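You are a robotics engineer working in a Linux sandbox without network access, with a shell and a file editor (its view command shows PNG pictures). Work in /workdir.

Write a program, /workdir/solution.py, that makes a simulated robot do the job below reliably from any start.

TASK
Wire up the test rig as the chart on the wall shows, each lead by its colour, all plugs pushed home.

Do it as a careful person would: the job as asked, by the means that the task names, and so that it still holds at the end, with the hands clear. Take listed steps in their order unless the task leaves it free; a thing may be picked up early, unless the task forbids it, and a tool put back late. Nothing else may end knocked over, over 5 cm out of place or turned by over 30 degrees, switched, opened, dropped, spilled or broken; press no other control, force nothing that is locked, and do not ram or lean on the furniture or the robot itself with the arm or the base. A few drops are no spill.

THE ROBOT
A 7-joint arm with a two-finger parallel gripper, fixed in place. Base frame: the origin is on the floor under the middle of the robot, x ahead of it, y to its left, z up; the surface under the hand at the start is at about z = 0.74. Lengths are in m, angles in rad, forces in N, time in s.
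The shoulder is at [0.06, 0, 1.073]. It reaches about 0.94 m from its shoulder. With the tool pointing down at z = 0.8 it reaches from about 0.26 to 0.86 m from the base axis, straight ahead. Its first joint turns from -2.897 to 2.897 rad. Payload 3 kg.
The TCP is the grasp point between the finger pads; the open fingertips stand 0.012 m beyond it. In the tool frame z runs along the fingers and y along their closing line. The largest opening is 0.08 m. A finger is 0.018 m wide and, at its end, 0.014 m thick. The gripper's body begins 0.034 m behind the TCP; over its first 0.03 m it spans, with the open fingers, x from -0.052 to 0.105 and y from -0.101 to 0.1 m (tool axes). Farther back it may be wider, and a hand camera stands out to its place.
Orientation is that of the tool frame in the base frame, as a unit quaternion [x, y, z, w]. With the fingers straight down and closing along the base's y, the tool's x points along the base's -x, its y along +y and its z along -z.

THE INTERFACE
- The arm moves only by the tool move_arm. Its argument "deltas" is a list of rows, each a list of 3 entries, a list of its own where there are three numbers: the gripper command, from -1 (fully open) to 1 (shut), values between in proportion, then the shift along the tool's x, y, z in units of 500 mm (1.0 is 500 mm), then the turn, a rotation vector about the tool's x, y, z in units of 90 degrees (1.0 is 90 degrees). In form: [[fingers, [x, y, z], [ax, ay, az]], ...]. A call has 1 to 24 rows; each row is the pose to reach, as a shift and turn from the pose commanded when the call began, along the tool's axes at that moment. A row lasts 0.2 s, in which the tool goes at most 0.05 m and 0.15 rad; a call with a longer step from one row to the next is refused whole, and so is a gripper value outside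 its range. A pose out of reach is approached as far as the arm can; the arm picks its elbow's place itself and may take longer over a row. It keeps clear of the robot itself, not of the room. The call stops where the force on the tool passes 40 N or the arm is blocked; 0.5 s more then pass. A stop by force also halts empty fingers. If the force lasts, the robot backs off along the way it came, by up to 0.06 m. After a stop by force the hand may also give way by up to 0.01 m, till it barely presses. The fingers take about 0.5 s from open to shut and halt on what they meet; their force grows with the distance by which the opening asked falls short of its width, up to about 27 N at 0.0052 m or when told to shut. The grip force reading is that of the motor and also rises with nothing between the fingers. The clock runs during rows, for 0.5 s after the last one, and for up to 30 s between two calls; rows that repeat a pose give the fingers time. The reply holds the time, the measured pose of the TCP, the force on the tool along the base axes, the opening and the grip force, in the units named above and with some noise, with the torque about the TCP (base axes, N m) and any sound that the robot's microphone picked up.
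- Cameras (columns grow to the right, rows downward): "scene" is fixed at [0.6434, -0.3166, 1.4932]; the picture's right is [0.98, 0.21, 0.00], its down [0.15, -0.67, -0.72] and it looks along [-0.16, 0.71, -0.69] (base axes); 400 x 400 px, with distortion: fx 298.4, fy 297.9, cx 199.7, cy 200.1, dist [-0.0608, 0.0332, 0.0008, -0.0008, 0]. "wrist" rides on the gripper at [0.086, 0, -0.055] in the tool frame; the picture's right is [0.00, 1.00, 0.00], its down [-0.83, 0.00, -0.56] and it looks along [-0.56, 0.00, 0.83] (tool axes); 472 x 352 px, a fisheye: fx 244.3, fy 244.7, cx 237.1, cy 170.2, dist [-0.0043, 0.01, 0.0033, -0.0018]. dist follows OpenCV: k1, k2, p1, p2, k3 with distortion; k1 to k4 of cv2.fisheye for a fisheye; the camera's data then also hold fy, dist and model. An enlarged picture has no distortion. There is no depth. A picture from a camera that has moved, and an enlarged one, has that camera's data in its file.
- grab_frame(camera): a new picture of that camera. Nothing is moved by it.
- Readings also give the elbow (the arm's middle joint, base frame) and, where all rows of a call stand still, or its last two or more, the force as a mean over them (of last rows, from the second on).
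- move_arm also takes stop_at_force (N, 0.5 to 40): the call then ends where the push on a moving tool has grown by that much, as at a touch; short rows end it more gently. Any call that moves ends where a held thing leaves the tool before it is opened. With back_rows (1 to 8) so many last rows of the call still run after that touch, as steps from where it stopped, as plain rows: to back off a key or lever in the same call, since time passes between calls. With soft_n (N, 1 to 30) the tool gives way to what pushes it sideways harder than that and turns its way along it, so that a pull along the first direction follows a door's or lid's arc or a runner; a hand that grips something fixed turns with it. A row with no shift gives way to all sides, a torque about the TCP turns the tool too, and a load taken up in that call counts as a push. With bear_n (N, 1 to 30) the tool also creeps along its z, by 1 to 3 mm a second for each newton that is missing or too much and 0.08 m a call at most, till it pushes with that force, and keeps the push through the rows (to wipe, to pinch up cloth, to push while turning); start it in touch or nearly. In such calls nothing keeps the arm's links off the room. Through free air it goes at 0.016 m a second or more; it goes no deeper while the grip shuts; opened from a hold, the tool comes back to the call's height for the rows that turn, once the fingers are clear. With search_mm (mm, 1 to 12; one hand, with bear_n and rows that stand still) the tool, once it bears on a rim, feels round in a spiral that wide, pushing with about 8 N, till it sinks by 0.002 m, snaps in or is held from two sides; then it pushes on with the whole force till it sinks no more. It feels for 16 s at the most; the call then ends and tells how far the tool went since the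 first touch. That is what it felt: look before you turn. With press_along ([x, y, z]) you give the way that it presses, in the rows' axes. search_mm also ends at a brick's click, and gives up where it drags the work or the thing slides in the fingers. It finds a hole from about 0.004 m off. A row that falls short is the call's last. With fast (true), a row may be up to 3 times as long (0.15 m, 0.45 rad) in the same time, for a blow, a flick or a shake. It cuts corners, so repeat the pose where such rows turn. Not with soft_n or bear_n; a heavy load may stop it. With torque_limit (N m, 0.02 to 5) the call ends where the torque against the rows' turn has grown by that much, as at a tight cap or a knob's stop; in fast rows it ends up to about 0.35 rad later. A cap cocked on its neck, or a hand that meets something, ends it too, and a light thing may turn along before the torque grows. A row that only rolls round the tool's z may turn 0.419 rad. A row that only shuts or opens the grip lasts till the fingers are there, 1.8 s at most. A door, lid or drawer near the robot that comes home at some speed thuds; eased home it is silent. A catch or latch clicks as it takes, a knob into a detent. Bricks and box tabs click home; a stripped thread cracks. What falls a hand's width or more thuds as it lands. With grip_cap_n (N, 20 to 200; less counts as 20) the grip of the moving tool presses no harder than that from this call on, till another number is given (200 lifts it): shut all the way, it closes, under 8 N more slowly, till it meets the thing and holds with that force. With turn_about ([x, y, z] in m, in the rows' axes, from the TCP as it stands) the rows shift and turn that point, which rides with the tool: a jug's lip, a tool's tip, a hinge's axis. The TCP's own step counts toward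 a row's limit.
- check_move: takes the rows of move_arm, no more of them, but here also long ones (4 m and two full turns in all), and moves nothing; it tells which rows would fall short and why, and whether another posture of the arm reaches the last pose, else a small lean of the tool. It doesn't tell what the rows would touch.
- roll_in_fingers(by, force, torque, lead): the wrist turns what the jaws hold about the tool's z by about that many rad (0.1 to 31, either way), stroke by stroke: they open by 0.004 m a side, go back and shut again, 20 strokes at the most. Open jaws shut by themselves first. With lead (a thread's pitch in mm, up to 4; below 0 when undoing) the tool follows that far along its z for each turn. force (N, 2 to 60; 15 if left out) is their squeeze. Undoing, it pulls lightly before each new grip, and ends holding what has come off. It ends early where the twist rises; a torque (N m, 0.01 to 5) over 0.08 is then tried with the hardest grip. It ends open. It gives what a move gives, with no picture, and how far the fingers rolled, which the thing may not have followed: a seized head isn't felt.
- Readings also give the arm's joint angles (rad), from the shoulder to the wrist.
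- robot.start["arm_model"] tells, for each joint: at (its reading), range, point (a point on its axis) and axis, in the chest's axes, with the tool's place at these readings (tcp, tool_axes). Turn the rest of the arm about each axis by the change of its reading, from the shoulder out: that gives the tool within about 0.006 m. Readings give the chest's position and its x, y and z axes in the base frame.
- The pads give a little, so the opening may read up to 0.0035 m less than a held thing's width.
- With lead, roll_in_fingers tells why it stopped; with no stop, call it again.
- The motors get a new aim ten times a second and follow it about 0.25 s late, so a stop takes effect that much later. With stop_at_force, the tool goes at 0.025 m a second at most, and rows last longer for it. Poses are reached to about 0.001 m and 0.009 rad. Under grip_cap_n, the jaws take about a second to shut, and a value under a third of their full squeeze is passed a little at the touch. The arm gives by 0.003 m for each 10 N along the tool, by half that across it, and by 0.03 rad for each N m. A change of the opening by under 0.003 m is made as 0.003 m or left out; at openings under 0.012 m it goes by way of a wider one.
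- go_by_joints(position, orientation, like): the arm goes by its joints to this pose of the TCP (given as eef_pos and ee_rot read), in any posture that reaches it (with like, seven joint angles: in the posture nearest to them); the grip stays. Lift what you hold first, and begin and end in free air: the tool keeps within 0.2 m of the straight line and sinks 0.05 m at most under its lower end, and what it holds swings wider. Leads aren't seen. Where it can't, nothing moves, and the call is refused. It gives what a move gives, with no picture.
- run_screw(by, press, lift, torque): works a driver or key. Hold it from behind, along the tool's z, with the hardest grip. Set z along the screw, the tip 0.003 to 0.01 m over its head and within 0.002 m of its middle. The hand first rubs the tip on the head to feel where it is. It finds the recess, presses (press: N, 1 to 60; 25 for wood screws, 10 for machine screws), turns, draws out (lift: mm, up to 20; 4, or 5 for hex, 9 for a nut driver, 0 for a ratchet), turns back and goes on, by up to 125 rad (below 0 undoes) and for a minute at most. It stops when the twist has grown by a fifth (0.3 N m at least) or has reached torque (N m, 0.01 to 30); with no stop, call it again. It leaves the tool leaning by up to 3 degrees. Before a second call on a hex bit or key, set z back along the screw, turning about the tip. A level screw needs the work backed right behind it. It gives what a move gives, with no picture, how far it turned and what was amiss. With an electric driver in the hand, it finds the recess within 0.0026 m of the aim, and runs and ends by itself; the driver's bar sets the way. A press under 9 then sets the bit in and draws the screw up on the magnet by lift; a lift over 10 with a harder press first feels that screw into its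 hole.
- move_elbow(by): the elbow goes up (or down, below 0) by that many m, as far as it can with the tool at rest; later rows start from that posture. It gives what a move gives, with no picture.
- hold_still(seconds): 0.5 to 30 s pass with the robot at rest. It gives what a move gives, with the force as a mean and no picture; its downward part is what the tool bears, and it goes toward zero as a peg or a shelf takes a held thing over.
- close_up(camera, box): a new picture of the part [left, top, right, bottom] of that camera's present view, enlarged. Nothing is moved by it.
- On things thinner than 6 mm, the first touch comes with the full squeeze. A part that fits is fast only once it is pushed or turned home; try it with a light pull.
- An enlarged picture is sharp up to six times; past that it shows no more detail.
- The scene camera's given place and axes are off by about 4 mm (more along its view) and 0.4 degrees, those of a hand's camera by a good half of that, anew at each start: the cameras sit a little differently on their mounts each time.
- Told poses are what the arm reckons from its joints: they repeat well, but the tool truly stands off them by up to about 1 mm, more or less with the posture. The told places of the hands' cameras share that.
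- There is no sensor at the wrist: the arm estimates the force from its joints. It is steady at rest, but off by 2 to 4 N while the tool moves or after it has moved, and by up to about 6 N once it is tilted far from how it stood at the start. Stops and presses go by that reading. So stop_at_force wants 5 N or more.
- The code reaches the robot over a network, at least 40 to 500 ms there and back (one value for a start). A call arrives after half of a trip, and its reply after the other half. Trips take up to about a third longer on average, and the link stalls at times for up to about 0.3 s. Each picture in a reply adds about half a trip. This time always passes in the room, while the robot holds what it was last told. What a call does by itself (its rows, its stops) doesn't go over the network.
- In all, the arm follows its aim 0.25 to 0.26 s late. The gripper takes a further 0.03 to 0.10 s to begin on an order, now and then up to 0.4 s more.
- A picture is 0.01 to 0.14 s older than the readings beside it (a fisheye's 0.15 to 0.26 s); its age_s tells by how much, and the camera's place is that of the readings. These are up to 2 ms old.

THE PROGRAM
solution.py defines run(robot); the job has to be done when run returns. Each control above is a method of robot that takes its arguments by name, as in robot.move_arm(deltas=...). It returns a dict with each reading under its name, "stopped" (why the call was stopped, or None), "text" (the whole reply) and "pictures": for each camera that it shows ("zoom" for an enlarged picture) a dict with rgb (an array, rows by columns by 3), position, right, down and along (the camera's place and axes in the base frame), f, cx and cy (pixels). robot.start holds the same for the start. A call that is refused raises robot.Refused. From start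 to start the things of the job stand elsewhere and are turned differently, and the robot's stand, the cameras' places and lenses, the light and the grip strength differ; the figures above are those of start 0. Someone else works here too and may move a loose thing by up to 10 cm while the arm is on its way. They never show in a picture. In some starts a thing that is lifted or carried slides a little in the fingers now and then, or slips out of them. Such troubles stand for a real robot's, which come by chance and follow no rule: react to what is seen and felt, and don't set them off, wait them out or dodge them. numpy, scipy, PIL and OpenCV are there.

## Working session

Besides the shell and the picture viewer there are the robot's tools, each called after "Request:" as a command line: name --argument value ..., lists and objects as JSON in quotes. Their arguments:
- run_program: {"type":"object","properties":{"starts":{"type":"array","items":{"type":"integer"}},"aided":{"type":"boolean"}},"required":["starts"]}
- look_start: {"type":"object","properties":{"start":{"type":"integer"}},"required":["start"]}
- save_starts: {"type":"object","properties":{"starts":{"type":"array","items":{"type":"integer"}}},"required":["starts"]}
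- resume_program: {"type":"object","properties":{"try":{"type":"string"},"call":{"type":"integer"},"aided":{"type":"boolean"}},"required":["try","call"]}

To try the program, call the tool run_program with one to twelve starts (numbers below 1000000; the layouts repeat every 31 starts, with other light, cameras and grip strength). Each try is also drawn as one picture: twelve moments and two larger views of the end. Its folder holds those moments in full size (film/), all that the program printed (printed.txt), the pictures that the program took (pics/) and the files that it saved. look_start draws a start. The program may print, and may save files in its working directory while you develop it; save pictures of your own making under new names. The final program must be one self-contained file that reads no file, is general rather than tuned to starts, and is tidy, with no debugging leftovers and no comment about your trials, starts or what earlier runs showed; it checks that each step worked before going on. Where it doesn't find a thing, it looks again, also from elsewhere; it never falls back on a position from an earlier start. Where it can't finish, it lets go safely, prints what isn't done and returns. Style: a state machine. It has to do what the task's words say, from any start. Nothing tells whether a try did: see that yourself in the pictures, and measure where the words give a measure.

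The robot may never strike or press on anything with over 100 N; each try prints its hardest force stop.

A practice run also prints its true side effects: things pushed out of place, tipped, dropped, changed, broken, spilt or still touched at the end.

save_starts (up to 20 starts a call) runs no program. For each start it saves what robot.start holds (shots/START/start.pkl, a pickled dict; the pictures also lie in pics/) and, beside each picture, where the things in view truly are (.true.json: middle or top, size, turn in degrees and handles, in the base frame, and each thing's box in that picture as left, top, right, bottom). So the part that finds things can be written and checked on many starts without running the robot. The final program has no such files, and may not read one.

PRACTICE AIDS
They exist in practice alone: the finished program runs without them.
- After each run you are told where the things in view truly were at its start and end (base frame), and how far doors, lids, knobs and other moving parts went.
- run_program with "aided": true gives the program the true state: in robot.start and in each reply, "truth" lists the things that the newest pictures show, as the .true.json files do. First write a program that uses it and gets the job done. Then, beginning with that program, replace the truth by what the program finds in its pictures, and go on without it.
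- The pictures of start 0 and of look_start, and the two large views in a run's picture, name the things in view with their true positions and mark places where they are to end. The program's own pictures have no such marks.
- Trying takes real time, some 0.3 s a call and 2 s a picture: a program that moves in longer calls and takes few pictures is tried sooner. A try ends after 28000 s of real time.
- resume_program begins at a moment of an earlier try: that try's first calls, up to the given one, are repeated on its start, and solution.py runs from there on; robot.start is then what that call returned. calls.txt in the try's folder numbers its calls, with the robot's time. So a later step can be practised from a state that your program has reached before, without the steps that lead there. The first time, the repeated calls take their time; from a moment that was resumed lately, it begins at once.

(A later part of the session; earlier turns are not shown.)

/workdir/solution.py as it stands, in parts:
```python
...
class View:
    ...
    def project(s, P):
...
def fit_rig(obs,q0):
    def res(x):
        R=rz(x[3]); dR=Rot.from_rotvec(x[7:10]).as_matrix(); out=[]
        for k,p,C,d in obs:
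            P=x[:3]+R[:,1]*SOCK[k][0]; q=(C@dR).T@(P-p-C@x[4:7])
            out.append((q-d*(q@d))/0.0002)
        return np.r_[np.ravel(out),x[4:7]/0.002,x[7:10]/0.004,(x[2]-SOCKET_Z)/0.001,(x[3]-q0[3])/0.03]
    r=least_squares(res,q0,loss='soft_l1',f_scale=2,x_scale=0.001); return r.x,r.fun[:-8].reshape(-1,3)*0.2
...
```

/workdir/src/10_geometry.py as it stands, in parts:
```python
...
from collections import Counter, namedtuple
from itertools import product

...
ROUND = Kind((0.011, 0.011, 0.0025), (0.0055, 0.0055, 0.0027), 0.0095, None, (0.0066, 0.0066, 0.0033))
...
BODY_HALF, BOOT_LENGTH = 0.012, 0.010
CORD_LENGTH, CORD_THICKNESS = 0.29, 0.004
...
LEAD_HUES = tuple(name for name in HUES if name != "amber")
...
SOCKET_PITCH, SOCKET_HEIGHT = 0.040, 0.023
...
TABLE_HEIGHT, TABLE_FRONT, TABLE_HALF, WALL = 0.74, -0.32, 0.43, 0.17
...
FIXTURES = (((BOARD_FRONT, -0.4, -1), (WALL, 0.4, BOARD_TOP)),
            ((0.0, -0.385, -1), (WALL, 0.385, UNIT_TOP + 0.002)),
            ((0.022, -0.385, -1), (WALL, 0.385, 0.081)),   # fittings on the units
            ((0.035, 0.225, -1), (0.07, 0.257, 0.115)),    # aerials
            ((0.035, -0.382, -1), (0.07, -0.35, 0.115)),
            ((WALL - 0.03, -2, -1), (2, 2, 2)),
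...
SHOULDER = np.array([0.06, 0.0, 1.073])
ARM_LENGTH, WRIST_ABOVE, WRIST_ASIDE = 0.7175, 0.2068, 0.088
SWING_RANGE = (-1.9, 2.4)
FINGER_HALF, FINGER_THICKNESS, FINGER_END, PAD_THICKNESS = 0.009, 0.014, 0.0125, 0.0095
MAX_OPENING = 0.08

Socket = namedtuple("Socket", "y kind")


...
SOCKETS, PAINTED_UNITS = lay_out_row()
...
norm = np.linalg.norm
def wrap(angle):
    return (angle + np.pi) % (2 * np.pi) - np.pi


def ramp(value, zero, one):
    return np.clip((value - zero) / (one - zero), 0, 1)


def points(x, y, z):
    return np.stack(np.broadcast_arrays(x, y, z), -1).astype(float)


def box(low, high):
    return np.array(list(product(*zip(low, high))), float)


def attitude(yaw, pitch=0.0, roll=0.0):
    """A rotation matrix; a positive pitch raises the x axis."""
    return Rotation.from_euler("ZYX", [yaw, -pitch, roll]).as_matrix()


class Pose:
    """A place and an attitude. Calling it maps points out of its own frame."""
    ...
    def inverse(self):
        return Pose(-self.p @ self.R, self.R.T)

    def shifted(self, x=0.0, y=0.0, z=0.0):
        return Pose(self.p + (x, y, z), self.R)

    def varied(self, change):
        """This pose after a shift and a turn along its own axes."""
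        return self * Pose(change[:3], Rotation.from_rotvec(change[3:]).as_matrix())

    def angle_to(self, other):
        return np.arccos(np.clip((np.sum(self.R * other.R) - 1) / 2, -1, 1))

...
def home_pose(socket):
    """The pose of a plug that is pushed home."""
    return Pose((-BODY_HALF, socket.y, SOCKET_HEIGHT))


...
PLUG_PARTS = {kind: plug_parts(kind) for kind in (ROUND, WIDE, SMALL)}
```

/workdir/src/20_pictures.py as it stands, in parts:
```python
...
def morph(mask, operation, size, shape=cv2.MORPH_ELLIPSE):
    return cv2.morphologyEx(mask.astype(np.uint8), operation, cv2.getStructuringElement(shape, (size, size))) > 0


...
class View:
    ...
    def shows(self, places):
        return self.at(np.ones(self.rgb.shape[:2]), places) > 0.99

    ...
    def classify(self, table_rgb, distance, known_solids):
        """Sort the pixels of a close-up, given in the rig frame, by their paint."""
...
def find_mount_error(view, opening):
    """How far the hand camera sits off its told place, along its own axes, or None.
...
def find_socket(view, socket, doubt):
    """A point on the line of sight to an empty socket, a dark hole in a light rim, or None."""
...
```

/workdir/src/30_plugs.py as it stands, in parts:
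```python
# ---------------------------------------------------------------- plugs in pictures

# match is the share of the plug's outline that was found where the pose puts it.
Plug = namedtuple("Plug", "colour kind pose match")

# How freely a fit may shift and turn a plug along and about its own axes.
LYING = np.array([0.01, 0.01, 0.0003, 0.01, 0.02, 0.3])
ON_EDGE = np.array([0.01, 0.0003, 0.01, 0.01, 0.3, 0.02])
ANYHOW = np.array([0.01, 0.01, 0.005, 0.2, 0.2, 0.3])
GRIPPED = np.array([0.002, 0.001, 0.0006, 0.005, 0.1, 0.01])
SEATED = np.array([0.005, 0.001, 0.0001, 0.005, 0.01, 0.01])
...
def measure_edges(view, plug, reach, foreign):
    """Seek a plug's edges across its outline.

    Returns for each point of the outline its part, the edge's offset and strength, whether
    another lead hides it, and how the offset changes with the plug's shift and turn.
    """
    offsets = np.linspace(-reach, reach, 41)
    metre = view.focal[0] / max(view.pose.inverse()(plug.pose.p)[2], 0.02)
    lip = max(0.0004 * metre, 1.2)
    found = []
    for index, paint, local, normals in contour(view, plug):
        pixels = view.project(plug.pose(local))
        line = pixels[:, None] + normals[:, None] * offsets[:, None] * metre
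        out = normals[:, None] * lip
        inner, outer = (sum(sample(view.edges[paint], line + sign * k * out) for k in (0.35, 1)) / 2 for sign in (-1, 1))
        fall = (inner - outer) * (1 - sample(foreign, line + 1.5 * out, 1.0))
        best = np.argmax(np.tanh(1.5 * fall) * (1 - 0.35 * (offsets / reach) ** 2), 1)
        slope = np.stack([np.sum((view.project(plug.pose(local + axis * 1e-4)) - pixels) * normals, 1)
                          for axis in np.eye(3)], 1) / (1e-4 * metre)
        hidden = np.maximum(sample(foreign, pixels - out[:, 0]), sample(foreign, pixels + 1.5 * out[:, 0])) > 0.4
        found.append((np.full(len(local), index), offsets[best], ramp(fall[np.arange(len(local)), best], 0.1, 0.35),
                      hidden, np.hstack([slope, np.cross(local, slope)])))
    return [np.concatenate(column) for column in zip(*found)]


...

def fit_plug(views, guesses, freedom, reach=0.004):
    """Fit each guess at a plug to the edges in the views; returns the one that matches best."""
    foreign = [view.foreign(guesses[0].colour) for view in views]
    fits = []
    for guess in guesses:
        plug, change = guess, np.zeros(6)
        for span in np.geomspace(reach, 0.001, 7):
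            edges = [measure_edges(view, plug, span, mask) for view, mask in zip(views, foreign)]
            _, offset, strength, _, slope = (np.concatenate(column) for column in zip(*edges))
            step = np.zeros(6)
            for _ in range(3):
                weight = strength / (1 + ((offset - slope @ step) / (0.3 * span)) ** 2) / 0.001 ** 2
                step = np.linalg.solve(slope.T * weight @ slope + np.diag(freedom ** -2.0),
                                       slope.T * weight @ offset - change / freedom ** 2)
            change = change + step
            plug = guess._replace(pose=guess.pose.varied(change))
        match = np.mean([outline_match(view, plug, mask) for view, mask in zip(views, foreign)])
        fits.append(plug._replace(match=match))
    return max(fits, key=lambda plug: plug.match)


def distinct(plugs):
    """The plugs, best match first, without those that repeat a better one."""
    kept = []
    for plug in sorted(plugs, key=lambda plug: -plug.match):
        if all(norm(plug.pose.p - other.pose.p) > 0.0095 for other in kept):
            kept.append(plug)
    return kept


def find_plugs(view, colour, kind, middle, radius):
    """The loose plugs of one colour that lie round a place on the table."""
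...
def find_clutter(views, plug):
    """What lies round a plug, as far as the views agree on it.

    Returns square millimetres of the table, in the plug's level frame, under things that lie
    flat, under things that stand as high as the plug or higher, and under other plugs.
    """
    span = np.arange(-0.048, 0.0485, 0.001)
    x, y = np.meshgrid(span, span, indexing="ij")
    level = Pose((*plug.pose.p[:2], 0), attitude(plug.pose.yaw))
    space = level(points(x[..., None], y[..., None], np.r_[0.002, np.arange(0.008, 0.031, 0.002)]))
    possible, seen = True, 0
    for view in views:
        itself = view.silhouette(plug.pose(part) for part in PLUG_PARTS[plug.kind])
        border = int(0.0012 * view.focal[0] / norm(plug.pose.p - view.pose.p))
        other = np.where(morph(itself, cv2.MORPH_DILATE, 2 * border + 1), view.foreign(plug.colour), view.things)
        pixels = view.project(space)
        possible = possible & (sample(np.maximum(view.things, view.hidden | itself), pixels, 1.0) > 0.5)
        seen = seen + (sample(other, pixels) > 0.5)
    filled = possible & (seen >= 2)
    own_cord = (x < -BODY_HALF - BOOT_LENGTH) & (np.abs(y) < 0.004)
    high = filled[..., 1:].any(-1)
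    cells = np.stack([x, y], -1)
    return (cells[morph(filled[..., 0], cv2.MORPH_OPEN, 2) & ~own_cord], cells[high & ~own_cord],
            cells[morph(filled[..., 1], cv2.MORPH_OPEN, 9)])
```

View /workdir/v/a.png

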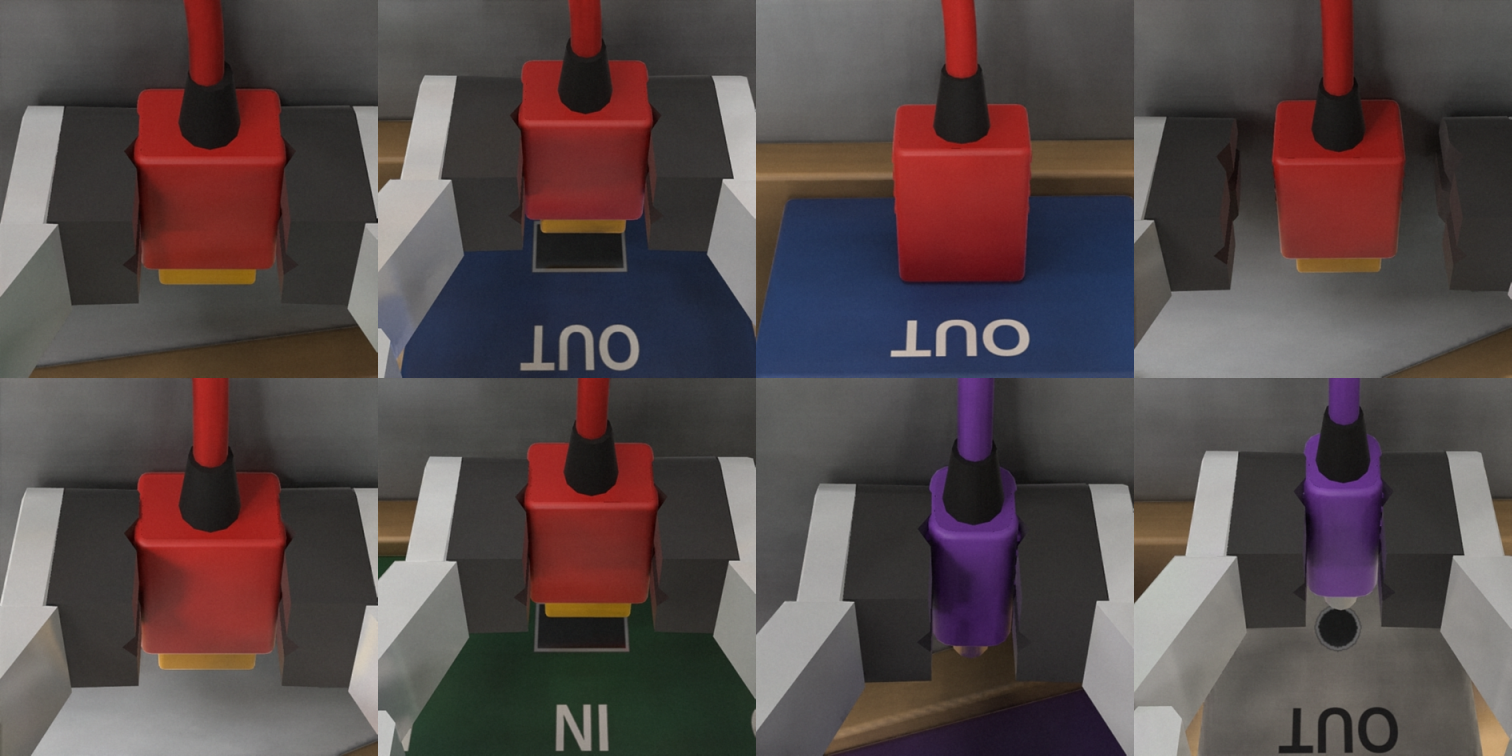

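```bash
cd /workdir && python3 - <<'EOF'
import re
s=open('src/30_plugs.py').read()
a=s.index('def fit_plug'); b=s.index('def distinct')
s=s[:a]+'''def fit_plug(views, guesses, freedom, reach=0.004):
    """Fit each guess at a plug to the edges in the views; returns the one that matches best.

    Each view after the first may be a little out of place.
    """
    foreign = [view.foreign(guesses[0].colour) for view in views]
    freedom = np.r_[freedom, np.full(3 * len(views) - 3, 0.0004)]
    shares = [np.eye(6, len(freedom)) for _ in views]
    for k, share in enumerate(shares[1:]):
        share[:3, 6 + 3 * k:9 + 3 * k] = np.eye(3)
    fits = []
    for guess in guesses:
        plugs, change = [guess] * len(views), np.zeros(len(freedom))
        for span in np.geomspace(reach, 0.001, 7):
            edges = [measure_edges(view, plug, span, mask) for view, plug, mask in zip(views, plugs, foreign)]
            offset = np.concatenate([edge.offset for edge in edges])
            strength = np.concatenate([edge.strength for edge in edges])
            slope = np.vstack([edge.slope @ share for edge, share in zip(edges, shares)])
            step = np.zeros(len(freedom))
            for _ in range(3):
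                weight = strength / (1 + ((offset - slope @ step) / (0.3 * span)) ** 2) / 0.001 ** 2
                step = np.linalg.solve(slope.T * weight @ slope + np.diag(freedom ** -2.0),
                                       slope.T * weight @ offset - change / freedom ** 2)
            change = change + step
            plugs = [guess._replace(pose=guess.pose.varied(share @ change)) for share in shares]
        fits.append(plugs[0]._replace(match=np.mean(list(map(outline_match, views, plugs, foreign)))))
    return max(fits, key=lambda plug: plug.match)


'''+s[b:]
s=s.replace("    return [np.concatenate(column) for column in zip(*found)]","    return Edges(*(np.concatenate(column) for column in zip(*found)))")
s=s.replace('''Plug = namedtuple("Plug", "colour kind pose match")
''','''Plug = namedtuple("Plug", "colour kind pose match")
Edges = namedtuple("Edges", "part offset strength hidden slope")
Clutter = namedtuple("Clutter", "flat high thick")
''')
s=s.replace('''    return (cells[morph(filled[..., 0], cv2.MORPH_OPEN, 2) & ~own_cord], cells[high & ~own_cord],
            cells[morph(filled[..., 1], cv2.MORPH_OPEN, 9)])''','''    return Clutter(cells[filled[..., 0] & ~own_cord], cells[high & ~own_cord],
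                   cells[morph(filled[..., 1], cv2.MORPH_OPEN, 9)])''')
s=s.replace("filled = possible & (seen >= 2)","filled = possible & (seen >= min(2, len(views)))").replace("border = int(0.0012","border = int(0.0016")
open('src/30_plugs.py','w').write(s)
s=open('src/10_geometry.py').read()
s=s.replace("from itertools import product","from enum import Enum\nfrom itertools import product")
open('src/10_geometry.py','w').write(s)
EOF
cat > src/40_planning.py <<'EOF'
# ---------------------------------------------------------------- planning

# hold is the plug's pose in the hand; final tells whether the plug can be pushed in so.
Grasp = namedtuple("Grasp", "pose opening width hold final cost")
PUSH_BEYOND = 0.006


def finger_solids(opening):
    """The corners of the two fingers, in the hand frame."""
    levels = ((-FINGER_END, FINGER_THICKNESS), (0.004, FINGER_THICKNESS), (0.024, 0.024), (0.034, 0.026))
    return [np.vstack([box((-FINGER_HALF, side * opening / 2, z), (FINGER_HALF, side * (opening / 2 + thickness), z))[::2]
                       for z, thickness in levels]) for side in (-1, 1)]


HAND_POINTS = np.vstack([
    points([[-0.017], [0.017], [-0.028], [0.028]], np.linspace(-0.101, 0.101, 13),
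           [[0.034], [0.034], [0.1], [0.1]]).reshape(-1, 3),                       # body
    points([[-0.0964], [-0.11]], [-0.013, 0.013], [[0.048], [0.069]]).reshape(-1, 3),   # camera
    box((-0.05, -0.05, 0.2), (0.05, 0.05, 0.29))])                                 # wrist


class Workspace:
    """Where the hand can go, in the rig frame."""

    def __init__(self, rig):
        self.shoulder = rig.inverse()(SHOULDER)

    def bearing(self, pose):
        return np.arctan2(*(pose.p - self.shoulder)[1::-1])

    def swing(self, pose):
        return wrap(pose.yaw - self.bearing(pose))

    def spare_reach(self, pose):
        x, y, z = pose.inverse()(self.shoulder)
        return ARM_LENGTH - np.hypot(z - WRIST_ABOVE, np.hypot(x, y) - WRIST_ASIDE)

    @staticmethod
    def clearance(pose, opening):
        places = pose(np.vstack([HAND_POINTS, *finger_solids(opening)]))[:, None]
        low, high = np.array(FIXTURES).transpose(1, 0, 2)
        return np.maximum(low - places, places - high).max(2).min()

    def allows(self, pose, opening, margin):
        return (SWING_RANGE[0] < self.swing(pose) < SWING_RANGE[1] and self.spare_reach(pose) > 0
                and self.clearance(pose, opening) > margin)

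    def lean(self, pose, pivot):
        """The least tilt about a pivot, 0.07 rad at most, that brings a pose within reach."""
        axis = np.cross(pose.R[:, 2], self.shoulder - pivot) * (1, 1, 0)
        for angle in np.linspace(0, 0.07, 15):
            tilt = Pose(pivot, Rotation.from_rotvec(angle * axis / norm(axis)).as_matrix()) * Pose(-pivot)
            if self.spare_reach(tilt * pose) > 0:
                break
        return tilt

    def steps(self, start, goal, stride):
        """Poses from start to goal; the hand turns the way that its wrist allows."""
        first, last = (np.r_[pose.p, self.bearing(pose) + self.swing(pose), pose.pitch, pose.roll]
                       for pose in (start, goal))
        count = int(max(norm((last - first)[:3]) / stride, norm((last - first)[3:]) / 0.125)) + 1
        return [Pose(row[:3], attitude(*row[3:])) for row in np.linspace(first, last, count + 1)[1:]]

    def route(self, start, goal, opening, height):
        """Waypoints that rise to a height, cross clear of the fixtures and come down on the goal."""
        best, most = None, -np.inf
        for rise, back in product((0, 0.03, 0.07), (0, 0.06, 0.12)):
            up, over = (pose.shifted(z=max(height + rise - pose.p[2], 0)) for pose in (start, goal))
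            way = [up, up.shifted(x=-back), over.shifted(x=-back), over] if back else [up, over]
            room = min(self.clearance(pose, opening) for a, b in zip(way, way[1:]) for pose in self.steps(a, b, 0.02))
            if room > most + 0.001:
                best, most = way, room
            if room > 0.008:
                break
        return best + [goal]

    def viewpoint(self, eye, yaw, pitch, opening):
        """A hand pose, turned nearly as asked, that has the camera at or near a place."""
        towards = (self.shoulder - eye) / norm(self.shoulder - eye)
        options = product(np.arange(0, 0.3, 0.015), (0, 0.02, 0.05), (1, 0.7, 0.4, 0), (0, 0.15, 0.3))
        for nearer, higher, share, lean in sorted(options, key=lambda o: 25 * (o[0] + o[1]) + abs(yaw) * (1 - o[2]) + o[3]):
            turn = attitude(yaw * share, min(pitch + lean, 0.55))
            pose = Pose(eye + nearer * towards - turn @ CAMERA_IN_HAND, turn).shifted(z=higher)
            if pose.p[2] > 0.05 and self.allows(pose, opening, 0.008):
                return pose
        raise Stuck("no place to look from")


def clutter_cost(clutter, turn, along, width, gap, floor):
    """How much lies where the fingers come down and close, in square millimetres."""
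    def count(cells, margin):
        x, y = (cells @ np.array([[np.cos(turn), -np.sin(turn)], [np.sin(turn), np.cos(turn)]])).T
        return np.sum((np.abs(x - along) < FINGER_HALF + margin) & (np.abs(y) > width / 2 + 0.0015)
                      & (np.abs(y) < width / 2 + gap + FINGER_THICKNESS + margin))
    flat = count(clutter.flat, 0.001) if floor < CORD_THICKNESS else 0
    return 0.6 * flat + 0.6 * count(clutter.high, 0.0) + 2 * count(clutter.thick, 0.001)


def plan_grasp(space, plug, socket, clutter, shunned=()):
    """The best way to take a plug, or None. Hand poses near the shunned ones come last.

    A grasp that isn't final only serves to lay the plug somewhere better.
    """
    width, height, _ = plug.kind.body
    upright = abs(np.cos(plug.pose.roll)) > 0.7 or plug.kind is ROUND
    if not upright:
        width, height = height, width
    level = Pose((*plug.pose.p[:2], 0), attitude(plug.pose.yaw))
    rest = Pose((0, 0, plug.pose.p[2]), attitude(0, plug.pose.pitch))
    flank = rest(points(np.arange(-0.0115, 0.012, 0.001)[:, None], 0, np.arange(0.0005 - height / 2, height / 2, 0.001)))
    lowest = max(0.0015, plug.pose.p[2] - 0.006)
    pushed = home_pose(socket).shifted(x=PUSH_BEYOND)
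    options = []
    for flip, pitch, floor, along in product((0, np.pi), np.radians([0, 6, 12, 18, 24, 29, 32]),
                                             {lowest, max(lowest, CORD_THICKNESS + 0.0006)},
                                             np.arange(-0.016, 0.0165, 0.002)):
        tips = Pose((along, 0, floor + FINGER_HALF * np.sin(pitch)), attitude(flip, pitch))
        hand = tips * Pose((0, 0, FINGER_END))
        touch = tips.inverse()(flank)
        area = np.sum((np.abs(touch[..., 0]) < FINGER_HALF) & (touch[..., 2] > 0))
        if area < 20:
            continue
        hold = hand.inverse() * rest
        short = max(-space.spare_reach(pushed * hold.inverse()), 0)
        final = upright and not flip and -0.011 < along < 0.001 and area > 50 and short < 0.008
        cost = 900 / area + 250 * abs(along + 0.002) + (2000 * short if final else 35 + flip)
        for turn, gap in product(np.radians([0, 12, 24, 36]), (0.004, 0.0025, 0.0015)):
            spread = gap + BODY_HALF * np.sin(turn)
            back = -np.copysign(turn, wrap(plug.pose.yaw + flip))
            options.append((cost + 40 * turn + 0.008 / gap + clutter_cost(clutter, back, along, width, spread, floor),
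                            back, hand, hold, width + 2 * spread, final))
    best = None
    for cost, back, hand, hold, opening, final in sorted(options, key=lambda option: option[0]):
        if best and cost >= best.cost:
            break
        pose = level * Pose(R=attitude(back)) * hand
        cost += sum(40 * ramp(norm(pose.p - other.p) + 0.02 * pose.angle_to(other), 0.010, 0.002) for other in shunned)
        if (not best or cost < best.cost) and space.allows(pose, opening, 0.0012):
            best = Grasp(pose, opening, width, hold, final, cost)
    return best


def cord_course(first, second):
    """How a cord is likely to lie on the table between two plugs of these poses."""
    share = np.linspace(0, 1, 40)[:, None]
    for handle in np.arange(0.01, 0.2, 0.01):
        a, b, d, c = (pose((-BODY_HALF - BOOT_LENGTH - out, 0, 0))[:2] for pose in (first, second) for out in (0, handle))
        course = (1 - share) ** 3 * a + 3 * share * (1 - share) * ((1 - share) * b + share * c) + share ** 3 * d
        if norm(np.diff(course, axis=0), axis=1).sum() > CORD_LENGTH:
            break
    return course


def choose_next(tasks, seated, covers, setbacks):
    """The first (plug, socket) of the order in which cords least often lie on plugs still to be taken.

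    seated holds the plugs that are home, covers for each task the colours that lie on its plug
    now, setbacks how often each socket has been tried in vain.
    """
    places = np.array([plug.pose.p[:2] for plug, _ in tasks])
    done = np.arange(2 ** len(tasks))[:, None] >> np.arange(len(tasks)) & 1
    urgency = np.array([0.02 * plug.pose.p[0] - 0.1 * (setbacks[socket] // 2) for plug, socket in tasks])
    cost = done.sum(1, keepdims=True) * urgency
    for colour in {plug.colour for plug, _ in tasks}:
        own = [k for k, (plug, _) in enumerate(tasks) if plug.colour == colour]
        for moved in product((0, 1), repeat=len(own)):
            ends = [home_pose(tasks[k][1]) if flag else tasks[k][0].pose for k, flag in zip(own, moved)]
            ends += [plug.pose for plug in seated if plug.colour == colour]
            if any(moved) and len(ends) == 2:
                burden = ramp(norm(cord_course(*ends) - places[:, None], axis=2).min(1), 0.045, 0.012)
                burden[own] = 2 * ramp(norm(ends[0].p - ends[1].p), 0.1, 0.36) ** 2
            else:
                burden = np.array([1.5 * (colour in cover) for cover in covers])
            cost[np.all(done[:, own] == moved, 1)] += burden
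    cost[done == 1] = np.inf
    remaining, bits = np.zeros(len(done)), 1 << np.arange(len(tasks))
    for state in range(len(done) - 2, -1, -1):
        remaining[state] = np.min(cost[state] + remaining[state | bits])
    return tasks[np.argmin(cost[0] + remaining[bits])]


EOF
cat > src/50_robot.py <<'EOF'
# ---------------------------------------------------------------- the robot

TOOL_TO_HAND = np.diag([-1.0, 1.0, -1.0])
FAST, CARRYING, GENTLE, CREEPING = 0.045, 0.022, 0.004, 0.002   # metres per row


class Stuck(Exception):
    """The job can't go on."""


class Arm:
    """Moves the hand by poses in the rig frame."""

    def __init__(self, robot):
        self.robot, self.reading, self.opening = robot, robot.start, MAX_OPENING
        self.set_rig(Pose())

    def set_rig(self, rig):
        self.rig, self.space = rig, Workspace(rig)

    @property
    def pose(self):
        turn = Rotation.from_quat(self.reading["ee_rot"]).as_matrix() @ TOOL_TO_HAND
        return self.rig.inverse() * Pose(self.reading["eef_pos"], turn)

    @property
    def force(self):
        return np.array(self.reading["ft_force"]) @ self.rig.R

    @property
    def width(self):
        return self.reading["grip_width"]

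    def heard(self, sound):
        return any(line.startswith("heard") and sound in line for line in self.reading["text"].splitlines())

    def send(self, poses, **options):
        """Run one call with a row for each pose; tells whether it ran to its end."""
        here, fingers = self.pose.inverse(), float(1 - 2 * self.opening / MAX_OPENING)
        rows = [[fingers, (TOOL_TO_HAND @ step.p / 0.5).tolist(),
                 (TOOL_TO_HAND @ Rotation.from_matrix(step.R).as_rotvec() / (np.pi / 2)).tolist()]
                for step in (here * pose for pose in poses)]
        self.reading = self.robot.move_arm(deltas=rows, **options)
        return not self.reading["stopped"]

    def move(self, waypoints, stride=FAST, **options):
        """Go through the waypoints and come to rest; tells whether nothing stopped the hand."""
        poses = [self.pose]
        for goal in waypoints:
            if norm(goal.p - poses[-1].p) + poses[-1].angle_to(goal) > 1e-6:
                poses += self.space.steps(poses[-1], goal, stride)
        poses = poses[1:] + poses[-1:]
        return all(self.send(poses[k:k + 24], **options) for k in range(0, len(poses), 24))

    def travel(self, goal, height=0.06, stride=FAST):
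        return self.move(self.space.route(self.pose, goal, max(self.opening, self.width), height), stride)

    def settle(self, goal):
        """Go to a pose close by, as exactly as the arm can."""
        for _ in range(3):
            if norm(self.pose.p - goal.p) < 0.0004 and self.pose.angle_to(goal) < 0.01:
                break
            self.move([goal], CARRYING)

    def set_fingers(self, opening):
        self.opening = opening
        self.send([self.pose])


class HandCamera:
    """Takes pictures with the hand camera, as views in the rig frame."""

    def __init__(self, robot, arm):
        self.robot, self.arm, self.mount_error = robot, arm, np.zeros(3)
        self.in_hand = View(robot.start["pictures"]["wrist"], (arm.rig * arm.pose).inverse())

    def whole(self):
        return View(self.robot.grab_frame(camera="wrist")["pictures"]["wrist"], self.arm.rig.inverse(), self.mount_error)

    def close_up(self, place, radius):
        local = self.arm.pose.inverse()(place)
        size = np.array(self.in_hand.rgb.shape[1::-1])
        half = min(radius / norm(local - self.in_hand.pose.p) * self.in_hand.focal[0], size.min() / 2)
        middle = np.clip(self.in_hand.project(local), half, size - half)
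        reply = self.robot.close_up(camera="wrist", box=[int(edge) for edge in (*(middle - half), *(middle + half))])
        return View(reply["pictures"]["zoom"], self.arm.rig.inverse(), self.mount_error)


EOF
cat > src/60_job.py <<'EOF'
# ---------------------------------------------------------------- the job

State = Enum("State", "FIND_RIG CALIBRATE MEASURE_RIG READ_CHART SURVEY INSPECT GRIP LIFT CARRY "
                      "PUSH RELEASE WITHDRAW SET_DOWN VERIFY PARK DONE")
MAX_SETBACKS = 10
CARRY_HEIGHT = 0.042


class Job:
    """The state machine. Each state is the method of its name, which returns the next state."""

    def __init__(self, robot):
        self.robot, self.arm = robot, Arm(robot)
        self.camera = HandCamera(robot, self.arm)
        self.table_rgb = None
        self.wiring = {}             # socket: colour, as the chart has it
        self.seated = {}             # socket: the plug that is home in it
        self.setbacks = Counter()    # socket: tries that came to nothing
        self.searches = 0            # surveys in a row that showed no plug to take
        self.taken = np.zeros((0, 2))   # places on the table where something lies
        self.loose = []
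        self.plug = self.socket = self.grasp = self.hold = self.hole = None

    def run(self):
        state = State.FIND_RIG
        try:
            while state is not State.DONE:
                state = getattr(self, state.name.lower())()
        except (Stuck, self.robot.Refused) as reason:
            print(f"Stopped in {state.name}: {reason}")
            self.let_go()
        self.report()

    # ------------------------------------------------------------ helpers

    def go(self, pose):
        """Travel with empty hands; after a stop, try once more higher up."""
        if not self.arm.travel(pose) and not self.arm.travel(pose, height=0.14):
            raise Stuck("the arm is blocked")

    def look_from(self, eye, yaw=0.0, pitch=0.0):
        self.go(self.arm.space.viewpoint(np.array(eye), yaw, pitch, self.arm.opening))

    def look_at(self, place, radius):
        """A close-up with its pixels sorted; the fingers and the seated plugs are masked."""
        view = self.camera.close_up(place, radius)
        fingers = [self.arm.pose(solid + np.sign(solid - solid.mean(0)) * 0.0005) for solid in finger_solids(self.arm.width)]
        seated = [plug.pose(part * 1.15) for plug in self.seated.values() for part in PLUG_PARTS[plug.kind][:2]]
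        view.classify(self.table_rgb, norm(place - view.pose.p), fingers + seated)
        return view

    def set_back(self, why, state=State.SURVEY):
        print(f"{self.plug.colour} plug: {why}")
        self.setbacks[self.socket] += 1
        return state

    def open_sockets(self):
        return [socket for socket in self.wiring if socket not in self.seated and self.setbacks[socket] < MAX_SETBACKS]

    def holding(self):
        return self.arm.width > 0.6 * self.grasp.width

    def check_hold(self):
        """Look how the plug sits in the fingers; returns the view if it can be pushed in so."""
        hand = self.arm.pose
        expected = self.plug._replace(pose=hand * self.hold)
        view = self.look_at(expected.pose((0.008, 0, 0)), 0.028)
        guesses = [expected._replace(pose=expected.pose.varied([x, 0, 0, 0, tilt, 0]))
                   for x, tilt in ((0, 0), (-0.005, 0), (0.005, 0), (0, -0.25), (0, 0.25))]
        plug = fit_plug([view], guesses[:1], GRIPPED)
        if plug.match < 0.8:
            plug = fit_plug([view], guesses, GRIPPED)
        if plug.match < 0.55:
            return None
        self.hold = hand.inverse() * plug.pose
        at_home = home_pose(self.socket) * self.hold.inverse()
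        space = self.arm.space
        fits = space.clearance(at_home, self.arm.width) > 0.0005 and space.spare_reach(at_home) > -0.005
        return view if fits and abs(self.arm.width - self.grasp.width + 0.0008) < 0.0013 else None

    def find_seated(self, socket):
        """The plug in a socket as it shows from where the hand is, or None."""
        home = Plug(self.wiring[socket], socket.kind, home_pose(socket), 0)
        view = self.look_at(home.pose.p, 0.03)
        plug = fit_plug([view], [home._replace(pose=home.pose.shifted(x=x)) for x in (0, -0.004)], SEATED, 0.003)
        return plug if plug.match > 0.5 else None

    def free_place(self):
        """A hand pose that lays the held plug on a bare part of the table, facing the rig if it can."""
        held = self.arm.pose * self.hold
        others = [plug.pose.p for plug in [*self.seated.values(), *self.loose] if plug.colour == self.plug.colour]
        options = []
        for x, y, yaw in product(np.arange(-0.24, -0.065, 0.01), np.arange(-0.38, 0.385, 0.01), (0, np.sign(held.yaw))):
            ahead, aside = (self.taken - (x, y)).T
            crowd = np.sum(ramp(np.hypot(ahead, aside), 0.042, 0.025))
            strain = sum(ramp(norm(other[:2] - (x, y)), 0.18, 0.3) for other in others)
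            options.append((crowd + 100 * norm(held.p[:2] - (x, y)) + 40 * strain + 3 * abs(yaw), x, y, yaw))
        for _, x, y, yaw in sorted(options):
            pose = Pose((x, y, self.plug.kind.body[1] / 2), attitude(yaw)) * self.hold.inverse()
            pose = Pose(pose.p, attitude(pose.yaw, np.clip(pose.pitch, -0.2, 0.55)))
            corners = np.vstack([*finger_solids(self.arm.width), self.hold(np.vstack(PLUG_PARTS[self.plug.kind]))])
            pose = pose.shifted(z=0.0012 - pose(corners)[:, 2].min())
            if self.arm.space.allows(pose, self.arm.width + 0.008, 0.001):
                return pose
        raise Stuck("no place to lay the plug down")

    def let_go(self):
        """Lower what the hand holds, open it and raise it."""
        if self.arm.opening == 0:
            self.arm.move([self.arm.pose.shifted(z=0.017 - self.arm.pose.p[2])], GENTLE, stop_at_force=6)
            self.arm.set_fingers(self.arm.width + 0.008)
        if self.arm.pose.p[2] < 0.15:
            self.arm.move([self.arm.pose.shifted(z=0.15 - self.arm.pose.p[2])], CARRYING)

    def report(self):
        missing = [f"{colour} plug into socket {SOCKETS.index(socket) + 1} from the left"
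                   for socket, colour in self.wiring.items() if socket not in self.seated]
        if not self.wiring:
            print("Not done: no lead is plugged in.")
        elif missing:
            print("Not done: " + "; ".join(missing) + ".")
        else:
            print("All plugs are home.")

    # ------------------------------------------------------------ states

    def find_rig(self):
        """Find the rig roughly with either camera, turning the hand to look round."""
        start = self.arm.pose
        for turn in (0.7, -0.7, 1.4, 0):
            scene = View(self.robot.grab_frame(camera="scene")["pictures"]["scene"])
            rig = find_rig(scene) or find_rig(self.camera.whole())
            if rig:
                self.arm.set_rig(rig)
                return State.CALIBRATE
            self.arm.move([Pose(start.p, attitude(start.yaw + turn))])
        raise Stuck("the rig isn't to be seen")

    def calibrate(self):
        """Learn the table's colour, and from the fingers how the hand camera sits on its mount."""
        errors, colours = [], []
        for y, opening in ((0.0, 0.06), (0.0, 0.045), (0.1, 0.05), (-0.1, 0.035), (0.2, 0.07), (-0.2, 0.055)):
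            self.look_from((-0.3, y, 0.22))
            self.arm.set_fingers(opening)
            view = self.camera.whole()
            table = points(np.linspace(-0.3, -0.03, 30)[:, None], y + np.linspace(-0.2, 0.2, 40), 0)
            colours.append(np.median(view.at(view.rgb, table)[view.shows(table)], 0))
            view = self.camera.close_up(self.arm.pose.p, opening / 2 + 0.022)
            view.pose = self.arm.pose.inverse() * view.pose
            error = find_mount_error(view, self.arm.width)
            if error is None:
                continue
            errors.append(error)
            alike = [other for other in errors if norm(other - error) < 0.0012]
            if len(alike) > 1:
                self.camera.mount_error, self.table_rgb = np.mean(alike, 0), np.mean(colours, 0)
                return State.MEASURE_RIG
        raise Stuck("the hand camera doesn't show the fingers")

    def measure_rig(self):
        """Sight the sockets from close by, from the middle outward, and fit the rig's pose to them."""
        sightings = []
        self.arm.opening = MAX_OPENING
        for index, aside in ((5, 0.07), (6, -0.07), (8, 0.05), (10, 0), (12, 0), (7, -0.04), (3, 0), (1, 0)):
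            target = SOCKETS[index]
            self.look_from((-0.15, target.y + aside, 0.135), pitch=0.3)
            doubt = 0.02 if len(sightings) < 4 else 0.0035
            view, rig = self.camera.close_up((0, target.y, SOCKET_HEIGHT), 0.055), self.arm.rig
            for socket in SOCKETS:
                if abs(socket.y - target.y) < 0.045:
                    place = find_socket(view, socket, doubt)
                    if place is not None:
                        sightings.append((socket, rig(view.pose.p), rig(place)))
            if len({tuple(eye) for _, eye, _ in sightings}) > 1:
                self.arm.set_rig(fit_rig(rig, sightings))
        if len(sightings) < 6:
            raise Stuck("the sockets aren't to be seen")
        return State.READ_CHART

    def read_chart(self):
        """Read the chart till two readings from different places agree."""
        readings = []
        for eye in ((-0.22, 0, 0.36), (-0.25, 0.05, 0.3), (-0.2, -0.1, 0.33), (-0.2, 0.1, 0.4), (-0.28, -0.05, 0.26)):
            self.look_from(eye, pitch=0.5)
            views = [self.camera.close_up((WALL, y, 0.25), 0.17) for y in (0.17, -0.17)]
            wiring = read_chart(views, self.table_rgb)
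            if wiring and wiring in readings:
                self.wiring = wiring
                return State.SURVEY
            readings.append(wiring)
        raise Stuck("the chart can't be read")

    def survey(self):
        """Find the loose plugs from above and choose the next one."""
        wanted = self.open_sockets()
        if not wanted or self.searches > 5:
            return State.VERIFY
        self.arm.opening = MAX_OPENING
        leads = {self.wiring[socket]: socket.kind for socket in wanted}
        table = points(np.arange(TABLE_FRONT, 0, 0.004)[:, None], np.arange(-TABLE_HALF, TABLE_HALF, 0.004), 0.003)
        found, cover, taken = [], {}, False
        for k, y in enumerate((0.3, 0, -0.3)):
            if self.searches:
                self.look_from((-0.2 + 0.06 * np.cos(2 * self.searches), y + 0.08 * np.sin(2 * self.searches), 0.3), pitch=-0.3)
            elif k == 0:
                self.look_from((-0.17, 0, 0.38), pitch=-0.3)
            middle = np.array([-0.15, y, 0])
            view = self.look_at(middle, 0.17)
            taken = taken | (view.at(view.things, table) > 0.4)
            for colour, kind in leads.items():
                for plug in find_plugs(view, colour, kind, middle, 0.19):
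                    found.append(plug)
                    cover[plug] = colours_on(view, plug)
        self.taken, tasks = table[taken][:, :2], []
        for colour in leads:
            sockets = [socket for socket in self.wiring if self.wiring[socket] == colour and socket not in self.seated]
            plugs = [plug for plug in distinct(found) if plug.colour == colour][:len(sockets)]
            if len(plugs) == 1:
                sockets.sort(key=lambda socket: abs(socket.y - plugs[0].pose.p[1]))
            tasks += zip(sorted(plugs, key=lambda plug: -plug.pose((-0.03, 0, 0))[1]), sockets)
        tasks = [(plug, socket) for plug, socket in tasks if socket in wanted]
        if not tasks or (len(tasks) < len(wanted) and not self.searches):
            self.searches += 1
            return State.SURVEY
        self.searches = 0
        self.plug, self.socket = choose_next(tasks, self.seated.values(), [cover[plug] for plug, _ in tasks], self.setbacks)
        self.loose = [plug for plug, _ in tasks if plug is not self.plug]
        return State.INSPECT

    def inspect(self):
        """Look at the plug from close by, from three sides if it lies among others, and plan the grasp."""
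        plug, space = self.plug, self.arm.space
        yaw = plug.pose.yaw if abs(plug.pose.yaw) < 2 else wrap(plug.pose.yaw + np.pi)
        around = Pose(plug.pose.p, attitude(yaw))
        self.look_from(around((-0.035, 0, 0.15)), yaw, -0.1)
        views = [self.look_at(plug.pose.p, 0.045)]
        plugs = find_plugs(views[0], plug.colour, plug.kind, plug.pose.p, 0.035)
        if not plugs:
            return self.set_back("it isn't where it was seen")
        plug = max(plugs, key=lambda other: other.match - 15 * norm(other.pose.p - plug.pose.p))
        clutter = find_clutter(views, plug)
        if plug.match < 0.85 or abs(plug.pose.roll) > 0.1 or clutter_cost(clutter, 0, -0.002, 0, 0.015, 0) > 3:
            for side in (-1, 1):
                self.look_from(around((-0.05 + 0.03 * side, 0.075 * side, 0.135)), yaw, -0.1)
                views.append(self.look_at(plug.pose.p, 0.045))
            plug = fit_plug(views, resting_guesses(plug), ANYHOW)
            clutter = find_clutter(views, plug)
            if plug.match < 0.5:
                return self.set_back("it doesn't show clearly")
        self.plug = plug
        self.grasp = plan_grasp(space, plug, self.socket, with_seated(clutter, plug, self.seated.values()), self.shunned)
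        return State.GRIP if self.grasp else self.set_back("the hand can't get at it")

    def grip(self):
        """Look once more from just above the plug, then go down and shut the fingers on it."""
        arm, pose = self.arm, self.grasp.pose
        arm.opening = self.grasp.opening
        self.go(pose.shifted(z=0.032))
        seen = fit_plug([self.look_at(self.plug.pose.p, 0.03)], [self.plug], LYING)
        shift = self.plug.pose.inverse()(seen.pose.p)
        if seen.match < 0.4 or norm(shift) > 0.004 or seen.pose.angle_to(self.plug.pose) > 0.15:
            return self.set_back("it has moved")
        pose = pose.shifted(*(seen.pose.p - self.plug.pose.p) @ pose.R[:, 1] * pose.R[:, 1])
        self.shunned.append(pose)
        if not arm.move([pose], GENTLE, stop_at_force=7) and arm.pose.p[2] > pose.p[2] + 0.002:
            return self.set_back("the fingers met something on the way down")
        if not arm.reading["stopped"]:
            arm.settle(pose)
        self.hold = self.grasp.hold.shifted(*(self.grasp.pose.p - arm.pose.p) @ pose.R * (1, 0, 1))
        arm.set_fingers(0)
        if not self.holding() or arm.width > self.grasp.width + 0.006:
            arm.set_fingers(max(self.grasp.opening, arm.width + 0.003))
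            return self.set_back("the fingers didn't get it alone")
        return State.LIFT

    def lift(self):
        """Draw the plug out from where it lies, raise it and look how it is held."""
        arm = self.arm
        up = arm.pose.shifted(z=CARRY_HEIGHT - (arm.pose * self.hold).p[2])
        arm.move([arm.pose.shifted(z=0.008), up.shifted(x=min(-0.04 - up.p[0], 0))], 0.012)
        if not self.holding():
            arm.set_fingers(self.grasp.opening)
            return self.set_back("it slipped out")
        if not self.grasp.final:
            return self.set_back("it has to be laid down and taken anew", State.SET_DOWN)
        if not self.check_hold():
            return self.set_back("it sits badly in the fingers", State.SET_DOWN)
        return State.CARRY

    def carry(self):
        """Bring the plug in front of its socket, where one picture shows both."""
        arm = self.arm
        before = home_pose(self.socket).shifted(x=-0.019 - self.plug.kind.tip_length) * self.hold.inverse()
        above = before.shifted(z=CARRY_HEIGHT - SOCKET_HEIGHT)
        arrived = arm.travel(above, above.p[2], CARRYING) and arm.move([before], GENTLE, stop_at_force=9)
        if not self.holding():
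            arm.set_fingers(self.grasp.opening)
            return self.set_back("it slipped out")
        view = self.check_hold() if arrived else None
        if not view:
            return self.set_back("it didn't get to the socket in good order", State.SET_DOWN)
        self.hole = home_pose(self.socket)
        place = find_socket(view, self.socket, 0.0025)
        if place is not None:
            self.hole = self.hole.shifted(y=place[1] - self.socket.y, z=0.5 * (place[2] - SOCKET_HEIGHT))
        return State.PUSH

    def push(self):
        """Push the plug straight in till it snaps and stands firm."""
        arm = self.arm
        home = self.hole * self.hold.inverse()
        tilt = arm.space.lean(home.shifted(x=PUSH_BEYOND), self.hole((BODY_HALF + 0.005, 0, 0)))
        home = tilt * home
        arm.settle(home.shifted(x=-self.plug.kind.tip_length - 0.003))
        if not self.holding():
            arm.set_fingers(self.grasp.opening)
            return self.set_back("it slipped out")
        free = arm.force[0]
        going = arm.move([home.shifted(x=PUSH_BEYOND)], CREEPING, stop_at_force=28)
        snapped = arm.heard("snap")
        for _ in range(5):
            if not going or free - arm.force[0] > (20 if snapped else 30) or arm.pose.p[0] > home.p[0] + 0.004:
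                break
            going = arm.move([arm.pose.shifted(x=0.0015)], CREEPING)
            snapped = snapped or arm.heard("snap")
        short = home.p[0] - arm.pose.p[0]
        arm.move([arm.pose.shifted(x=-max(free - arm.force[0] - 5, 0) / ARM_STIFFNESS)])
        if snapped or short < 0.001:
            return State.RELEASE
        return self.set_back("it didn't go in", State.WITHDRAW)

    def release(self):
        """Let go of the plug, rise and look whether it is home."""
        arm = self.arm
        arm.set_fingers(self.grasp.width + 0.006)
        arm.move([arm.pose.shifted(x=-0.002, z=0.012), arm.pose.shifted(x=-0.01, z=0.04)], CARRYING)
        plug = self.find_seated(self.socket)
        if plug is None or plug.pose.p[0] < -BODY_HALF - 0.002:
            return self.set_back("it isn't home")
        self.seated[self.socket] = plug._replace(pose=home_pose(self.socket))
        self.shunned = []
        return State.SURVEY

    def withdraw(self):
        """Draw a plug that didn't go in back from the socket."""
        self.arm.move([self.arm.pose.shifted(x=-0.025)], GENTLE)
        return State.SET_DOWN

    def set_down(self):
        """Lay the held plug on a bare part of the table."""
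        arm = self.arm
        pose = self.free_place()
        above = pose.shifted(z=CARRY_HEIGHT - 0.006)
        arm.travel(above, above.p[2], CARRYING)
        arm.move([arm.pose.shifted(z=pose.p[2] - arm.pose.p[2])], GENTLE, stop_at_force=7)
        arm.set_fingers(max(arm.width, self.grasp.width) + 0.007)
        return State.SURVEY

    def verify(self):
        """Look along the row once more; a plug that has come out is taken up again."""
        self.arm.opening = MAX_OPENING
        count = len(self.seated)
        for socket in [socket for socket in SOCKETS if socket in self.seated]:
            self.look_from((-0.09, socket.y, 0.14))
            plug = self.find_seated(socket)
            if plug is None or plug.pose.p[0] < -BODY_HALF - 0.002:
                self.plug, self.socket = self.seated.pop(socket), socket
                self.set_back("it has come out")
        return State.PARK if len(self.seated) == count else State.SURVEY

    def park(self):
        self.go(Pose((-0.25, 0, 0.25)))
        return State.DONE


def run(robot):
    Job(robot).run()
EOF
cat >> src/30_plugs.py <<'EOF'
def with_seated(clutter, plug, seated):
    """The clutter round a plug, with the plugs that stand out of the rig added to it."""
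    level = Pose(plug.pose.p, attitude(plug.pose.yaw)).inverse()
    cells = [level(other.pose(points(np.arange(-0.024, BODY_HALF, 0.001)[:, None],
                                     np.arange(-0.5, 0.55, 0.1) * other.kind.body[0], 0))).reshape(-1, 3)[:, :2]
             for other in seated if norm(other.pose.p - plug.pose.p) < 0.08]
    return clutter._replace(thick=np.vstack([clutter.thick, *cells]))


def resting_guesses(plug):
    """A plug as found, and at its place lying flat, on edge or propped up on a cord."""
    width, height, _ = plug.kind.body
    rests = [(height / 2, 0), (height / 2 + 0.002, -0.3), (height / 2 + 0.002, 0.3)]
    if width > height:
        rests.append((width / 2, np.pi / 2))
    return [plug] + [plug._replace(pose=Pose((*plug.pose.p[:2], z), attitude(plug.pose.yaw, 0, roll))) for z, roll in rests]


def colours_on(view, plug):
    """The colours of the other leads that lie on a plug."""
    width, height, _ = plug.kind.body
    top = plug.pose(points(np.linspace(-0.010, 0.010, 21)[:, None], np.linspace(-0.35, 0.35, 8) * width, height / 2))
    return {colour for colour in (*LEAD_HUES, "white")
            if colour != plug.colour and view.at(view.paint[colour], top).mean() > 0.08}


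EOF
python3 - <<'EOF'
s=open('/workdir/src/10_geometry.py').read()
s=s.replace("MAX_OPENING = 0.08\n","MAX_OPENING = 0.08\nCAMERA_IN_HAND = np.array([-0.086, 0.0, 0.055])\nARM_STIFFNESS = 3000\n")
open('/workdir/src/10_geometry.py','w').write(s)
s=open('/workdir/src/60_job.py').read()
s=s.replace("        self.loose = []\n","        self.loose = []              # the loose plugs but the chosen one\n        self.shunned = []            # grasp poses that led to nothing\n")
open('/workdir/src/60_job.py','w').write(s)
EOF
cat > src/90_debug.py <<'EOF'


# ======================= development shim
import pickle as _pickle, time as _time, traceback as _tb
np.set_printoptions(precision=1, suppress=True, linewidth=170)
_LOG = []
_LINES = []
_print = print
def dbg(*a): _LINES.append(' '.join(str(x) for x in a))
def print(*a): dbg('!!', *a); _print(f'[{len(_LOG)}]', *a)
def _ps(p): return f"{p.p*1000} {np.degrees([p.yaw,p.pitch,p.roll])}"
def _pl(p): return None if p is None else f"{p.colour} {_ps(p.pose)} m={p.match:.2f}"
class _Rec:
    def __init__(s, robot): s._r = robot; s.start = robot.start; s.Refused = robot.Refused
    def __getattr__(s, name):
        def call(**kw):
            r = getattr(s._r, name)(**kw)
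            _LOG.append((name, kw, _pack(r)))
            if name == 'move_arm' and (r['stopped'] or 'heard' in r['text'] or _JOB.state in ('push',)):
                _JOB.arm.reading = r
                dbg('     mv', len(_LOG), _ps(_JOB.arm.pose), 'F', _JOB.arm.force, 'w', r['grip_width'], (r['stopped'] or '')[:70], [l for l in r['text'].splitlines() if l.startswith('heard')])
            return r
        return call
def _pack(r):
    r = {k: v for k, v in r.items() if k != 'truth'}
    if r.get('pictures'):
        r['pictures'] = {c: dict(p, rgb=cv2.imencode('.jpg', np.asarray(p['rgb'])[..., ::-1], [cv2.IMWRITE_JPEG_QUALITY, 90, cv2.IMWRITE_JPEG_SAMPLING_FACTOR, cv2.IMWRITE_JPEG_SAMPLING_FACTOR_444])[1].tobytes()) for c, p in r['pictures'].items()}
    return r
_STATES = []
def _wrap_state(name):
    f = getattr(Job, name)
    def g(self):
        self.state = name
        _STATES.append((len(_LOG), name, _plain({k: v for k, v in vars(self).items() if k not in ('robot', 'arm', 'camera', 'taken')}), _plain(self.arm.rig), self.camera.mount_error, self.arm.opening))
        dbg(f"[{len(_LOG)}] t={self.arm.reading['t']:.0f} {name}")
        n = f(self)
        if name == 'calibrate': dbg('   mount', self.camera.mount_error * 1000, self.table_rgb)
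        if name in ('find_rig', 'measure_rig'): dbg('   rig', _ps(self.arm.rig))
        if name == 'survey' and n is State.INSPECT: dbg('   ->', _pl(self.plug), 'socket', SOCKETS.index(self.socket), 'others', len(self.loose), [round(float(p.match), 2) for p in self.loose if p.match < .65])
        if name == 'inspect' and n is State.GRIP:
            g_ = self.grasp; dbg('   plug', _pl(self.plug)); dbg('   grasp', _ps(g_.pose), 'hold', _ps(g_.hold), f'gap {(g_.opening-g_.width)*500:.1f} final {g_.final} cost {g_.cost:.0f}')
        if name in ('grip', 'lift', 'carry') and self.hold: dbg('   hold', _ps(self.hold), 'w', self.arm.width)
        if name == 'carry' and n is State.PUSH: dbg('   hole', (self.hole.p - home_pose(self.socket).p) * 1000, 'home', _ps(self.hole * self.hold.inverse()))
        return n
    setattr(Job, name, g)
def _plain(v):
    if isinstance(v, Pose): return ('#Pose', v.p, v.R)
    if isinstance(v, tuple) and hasattr(v, '_fields'): return ('#' + type(v).__name__, *[_plain(x) for x in v])
    if isinstance(v, dict): return ('#' + type(v).__name__, [(_plain(k), _plain(x)) for k, x in v.items()])
    if isinstance(v, list): return [_plain(x) for x in v]
    if isinstance(v, (View, Enum)): return None
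    return v
for _s in State:
    if _s is not State.DONE: _wrap_state(_s.name.lower())
_FITS = []
_fit = fit_plug
def fit_plug(views, guesses, freedom, reach=0.004):
    p = _fit(views, guesses, freedom, reach)
    _FITS.append((len(_LOG), len(views), _plain(p)))
    if _JOB.state not in ('survey', 'inspect'): dbg('     fit', len(_LOG), _pl(p), 'd', _ps(guesses[0].pose.inverse() * p.pose))
    return p
def run(robot):
    global _JOB
    _JOB = Job(_Rec(robot)); _JOB.state = ''
    t0 = _time.time()
    try:
        if 'prepare' in globals(): prepare(_JOB)
        _JOB.run()
    except Exception:
        print(_tb.format_exc()[-700:])
    _print(f"t={_JOB.arm.reading['t']:.0f} real={_time.time()-t0:.0f} cpu={_time.process_time():.0f} calls={len(_LOG)}")
    open('debug.txt', 'w').write('\n'.join(_LINES) + '\n')
    _pickle.dump((_pack(robot.start), _STATES, _FITS), open('a_states.pkl', 'wb'))
    for k in range(0, len(_LOG), 150): _pickle.dump(_LOG[k:k + 150], open(f'log{k // 150:02d}.pkl', 'wb'))
EOF
cat > build.sh <<'EOF'
#!/bin/bash
cd /workdir
if [ "$1" = final ]; then cat src/[0-8]*.py > solution.py; else cat src/[0-9]*.py $1 > solution.py; fi
python3 -c "import runpy; runpy.run_path('solution.py')" && wc -l solution.py
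EOF
chmod +x build.sh
cat > exp/few.py <<'EOF'
def prepare(job):
    f=Job.open_sockets
    Job.open_sockets=lambda s: f(s) if len(s.seated)<3 and sum(s.setbacks.values())<3 else []
EOF
./build.sh exp/few.py
```

```text
1345 solution.py
```

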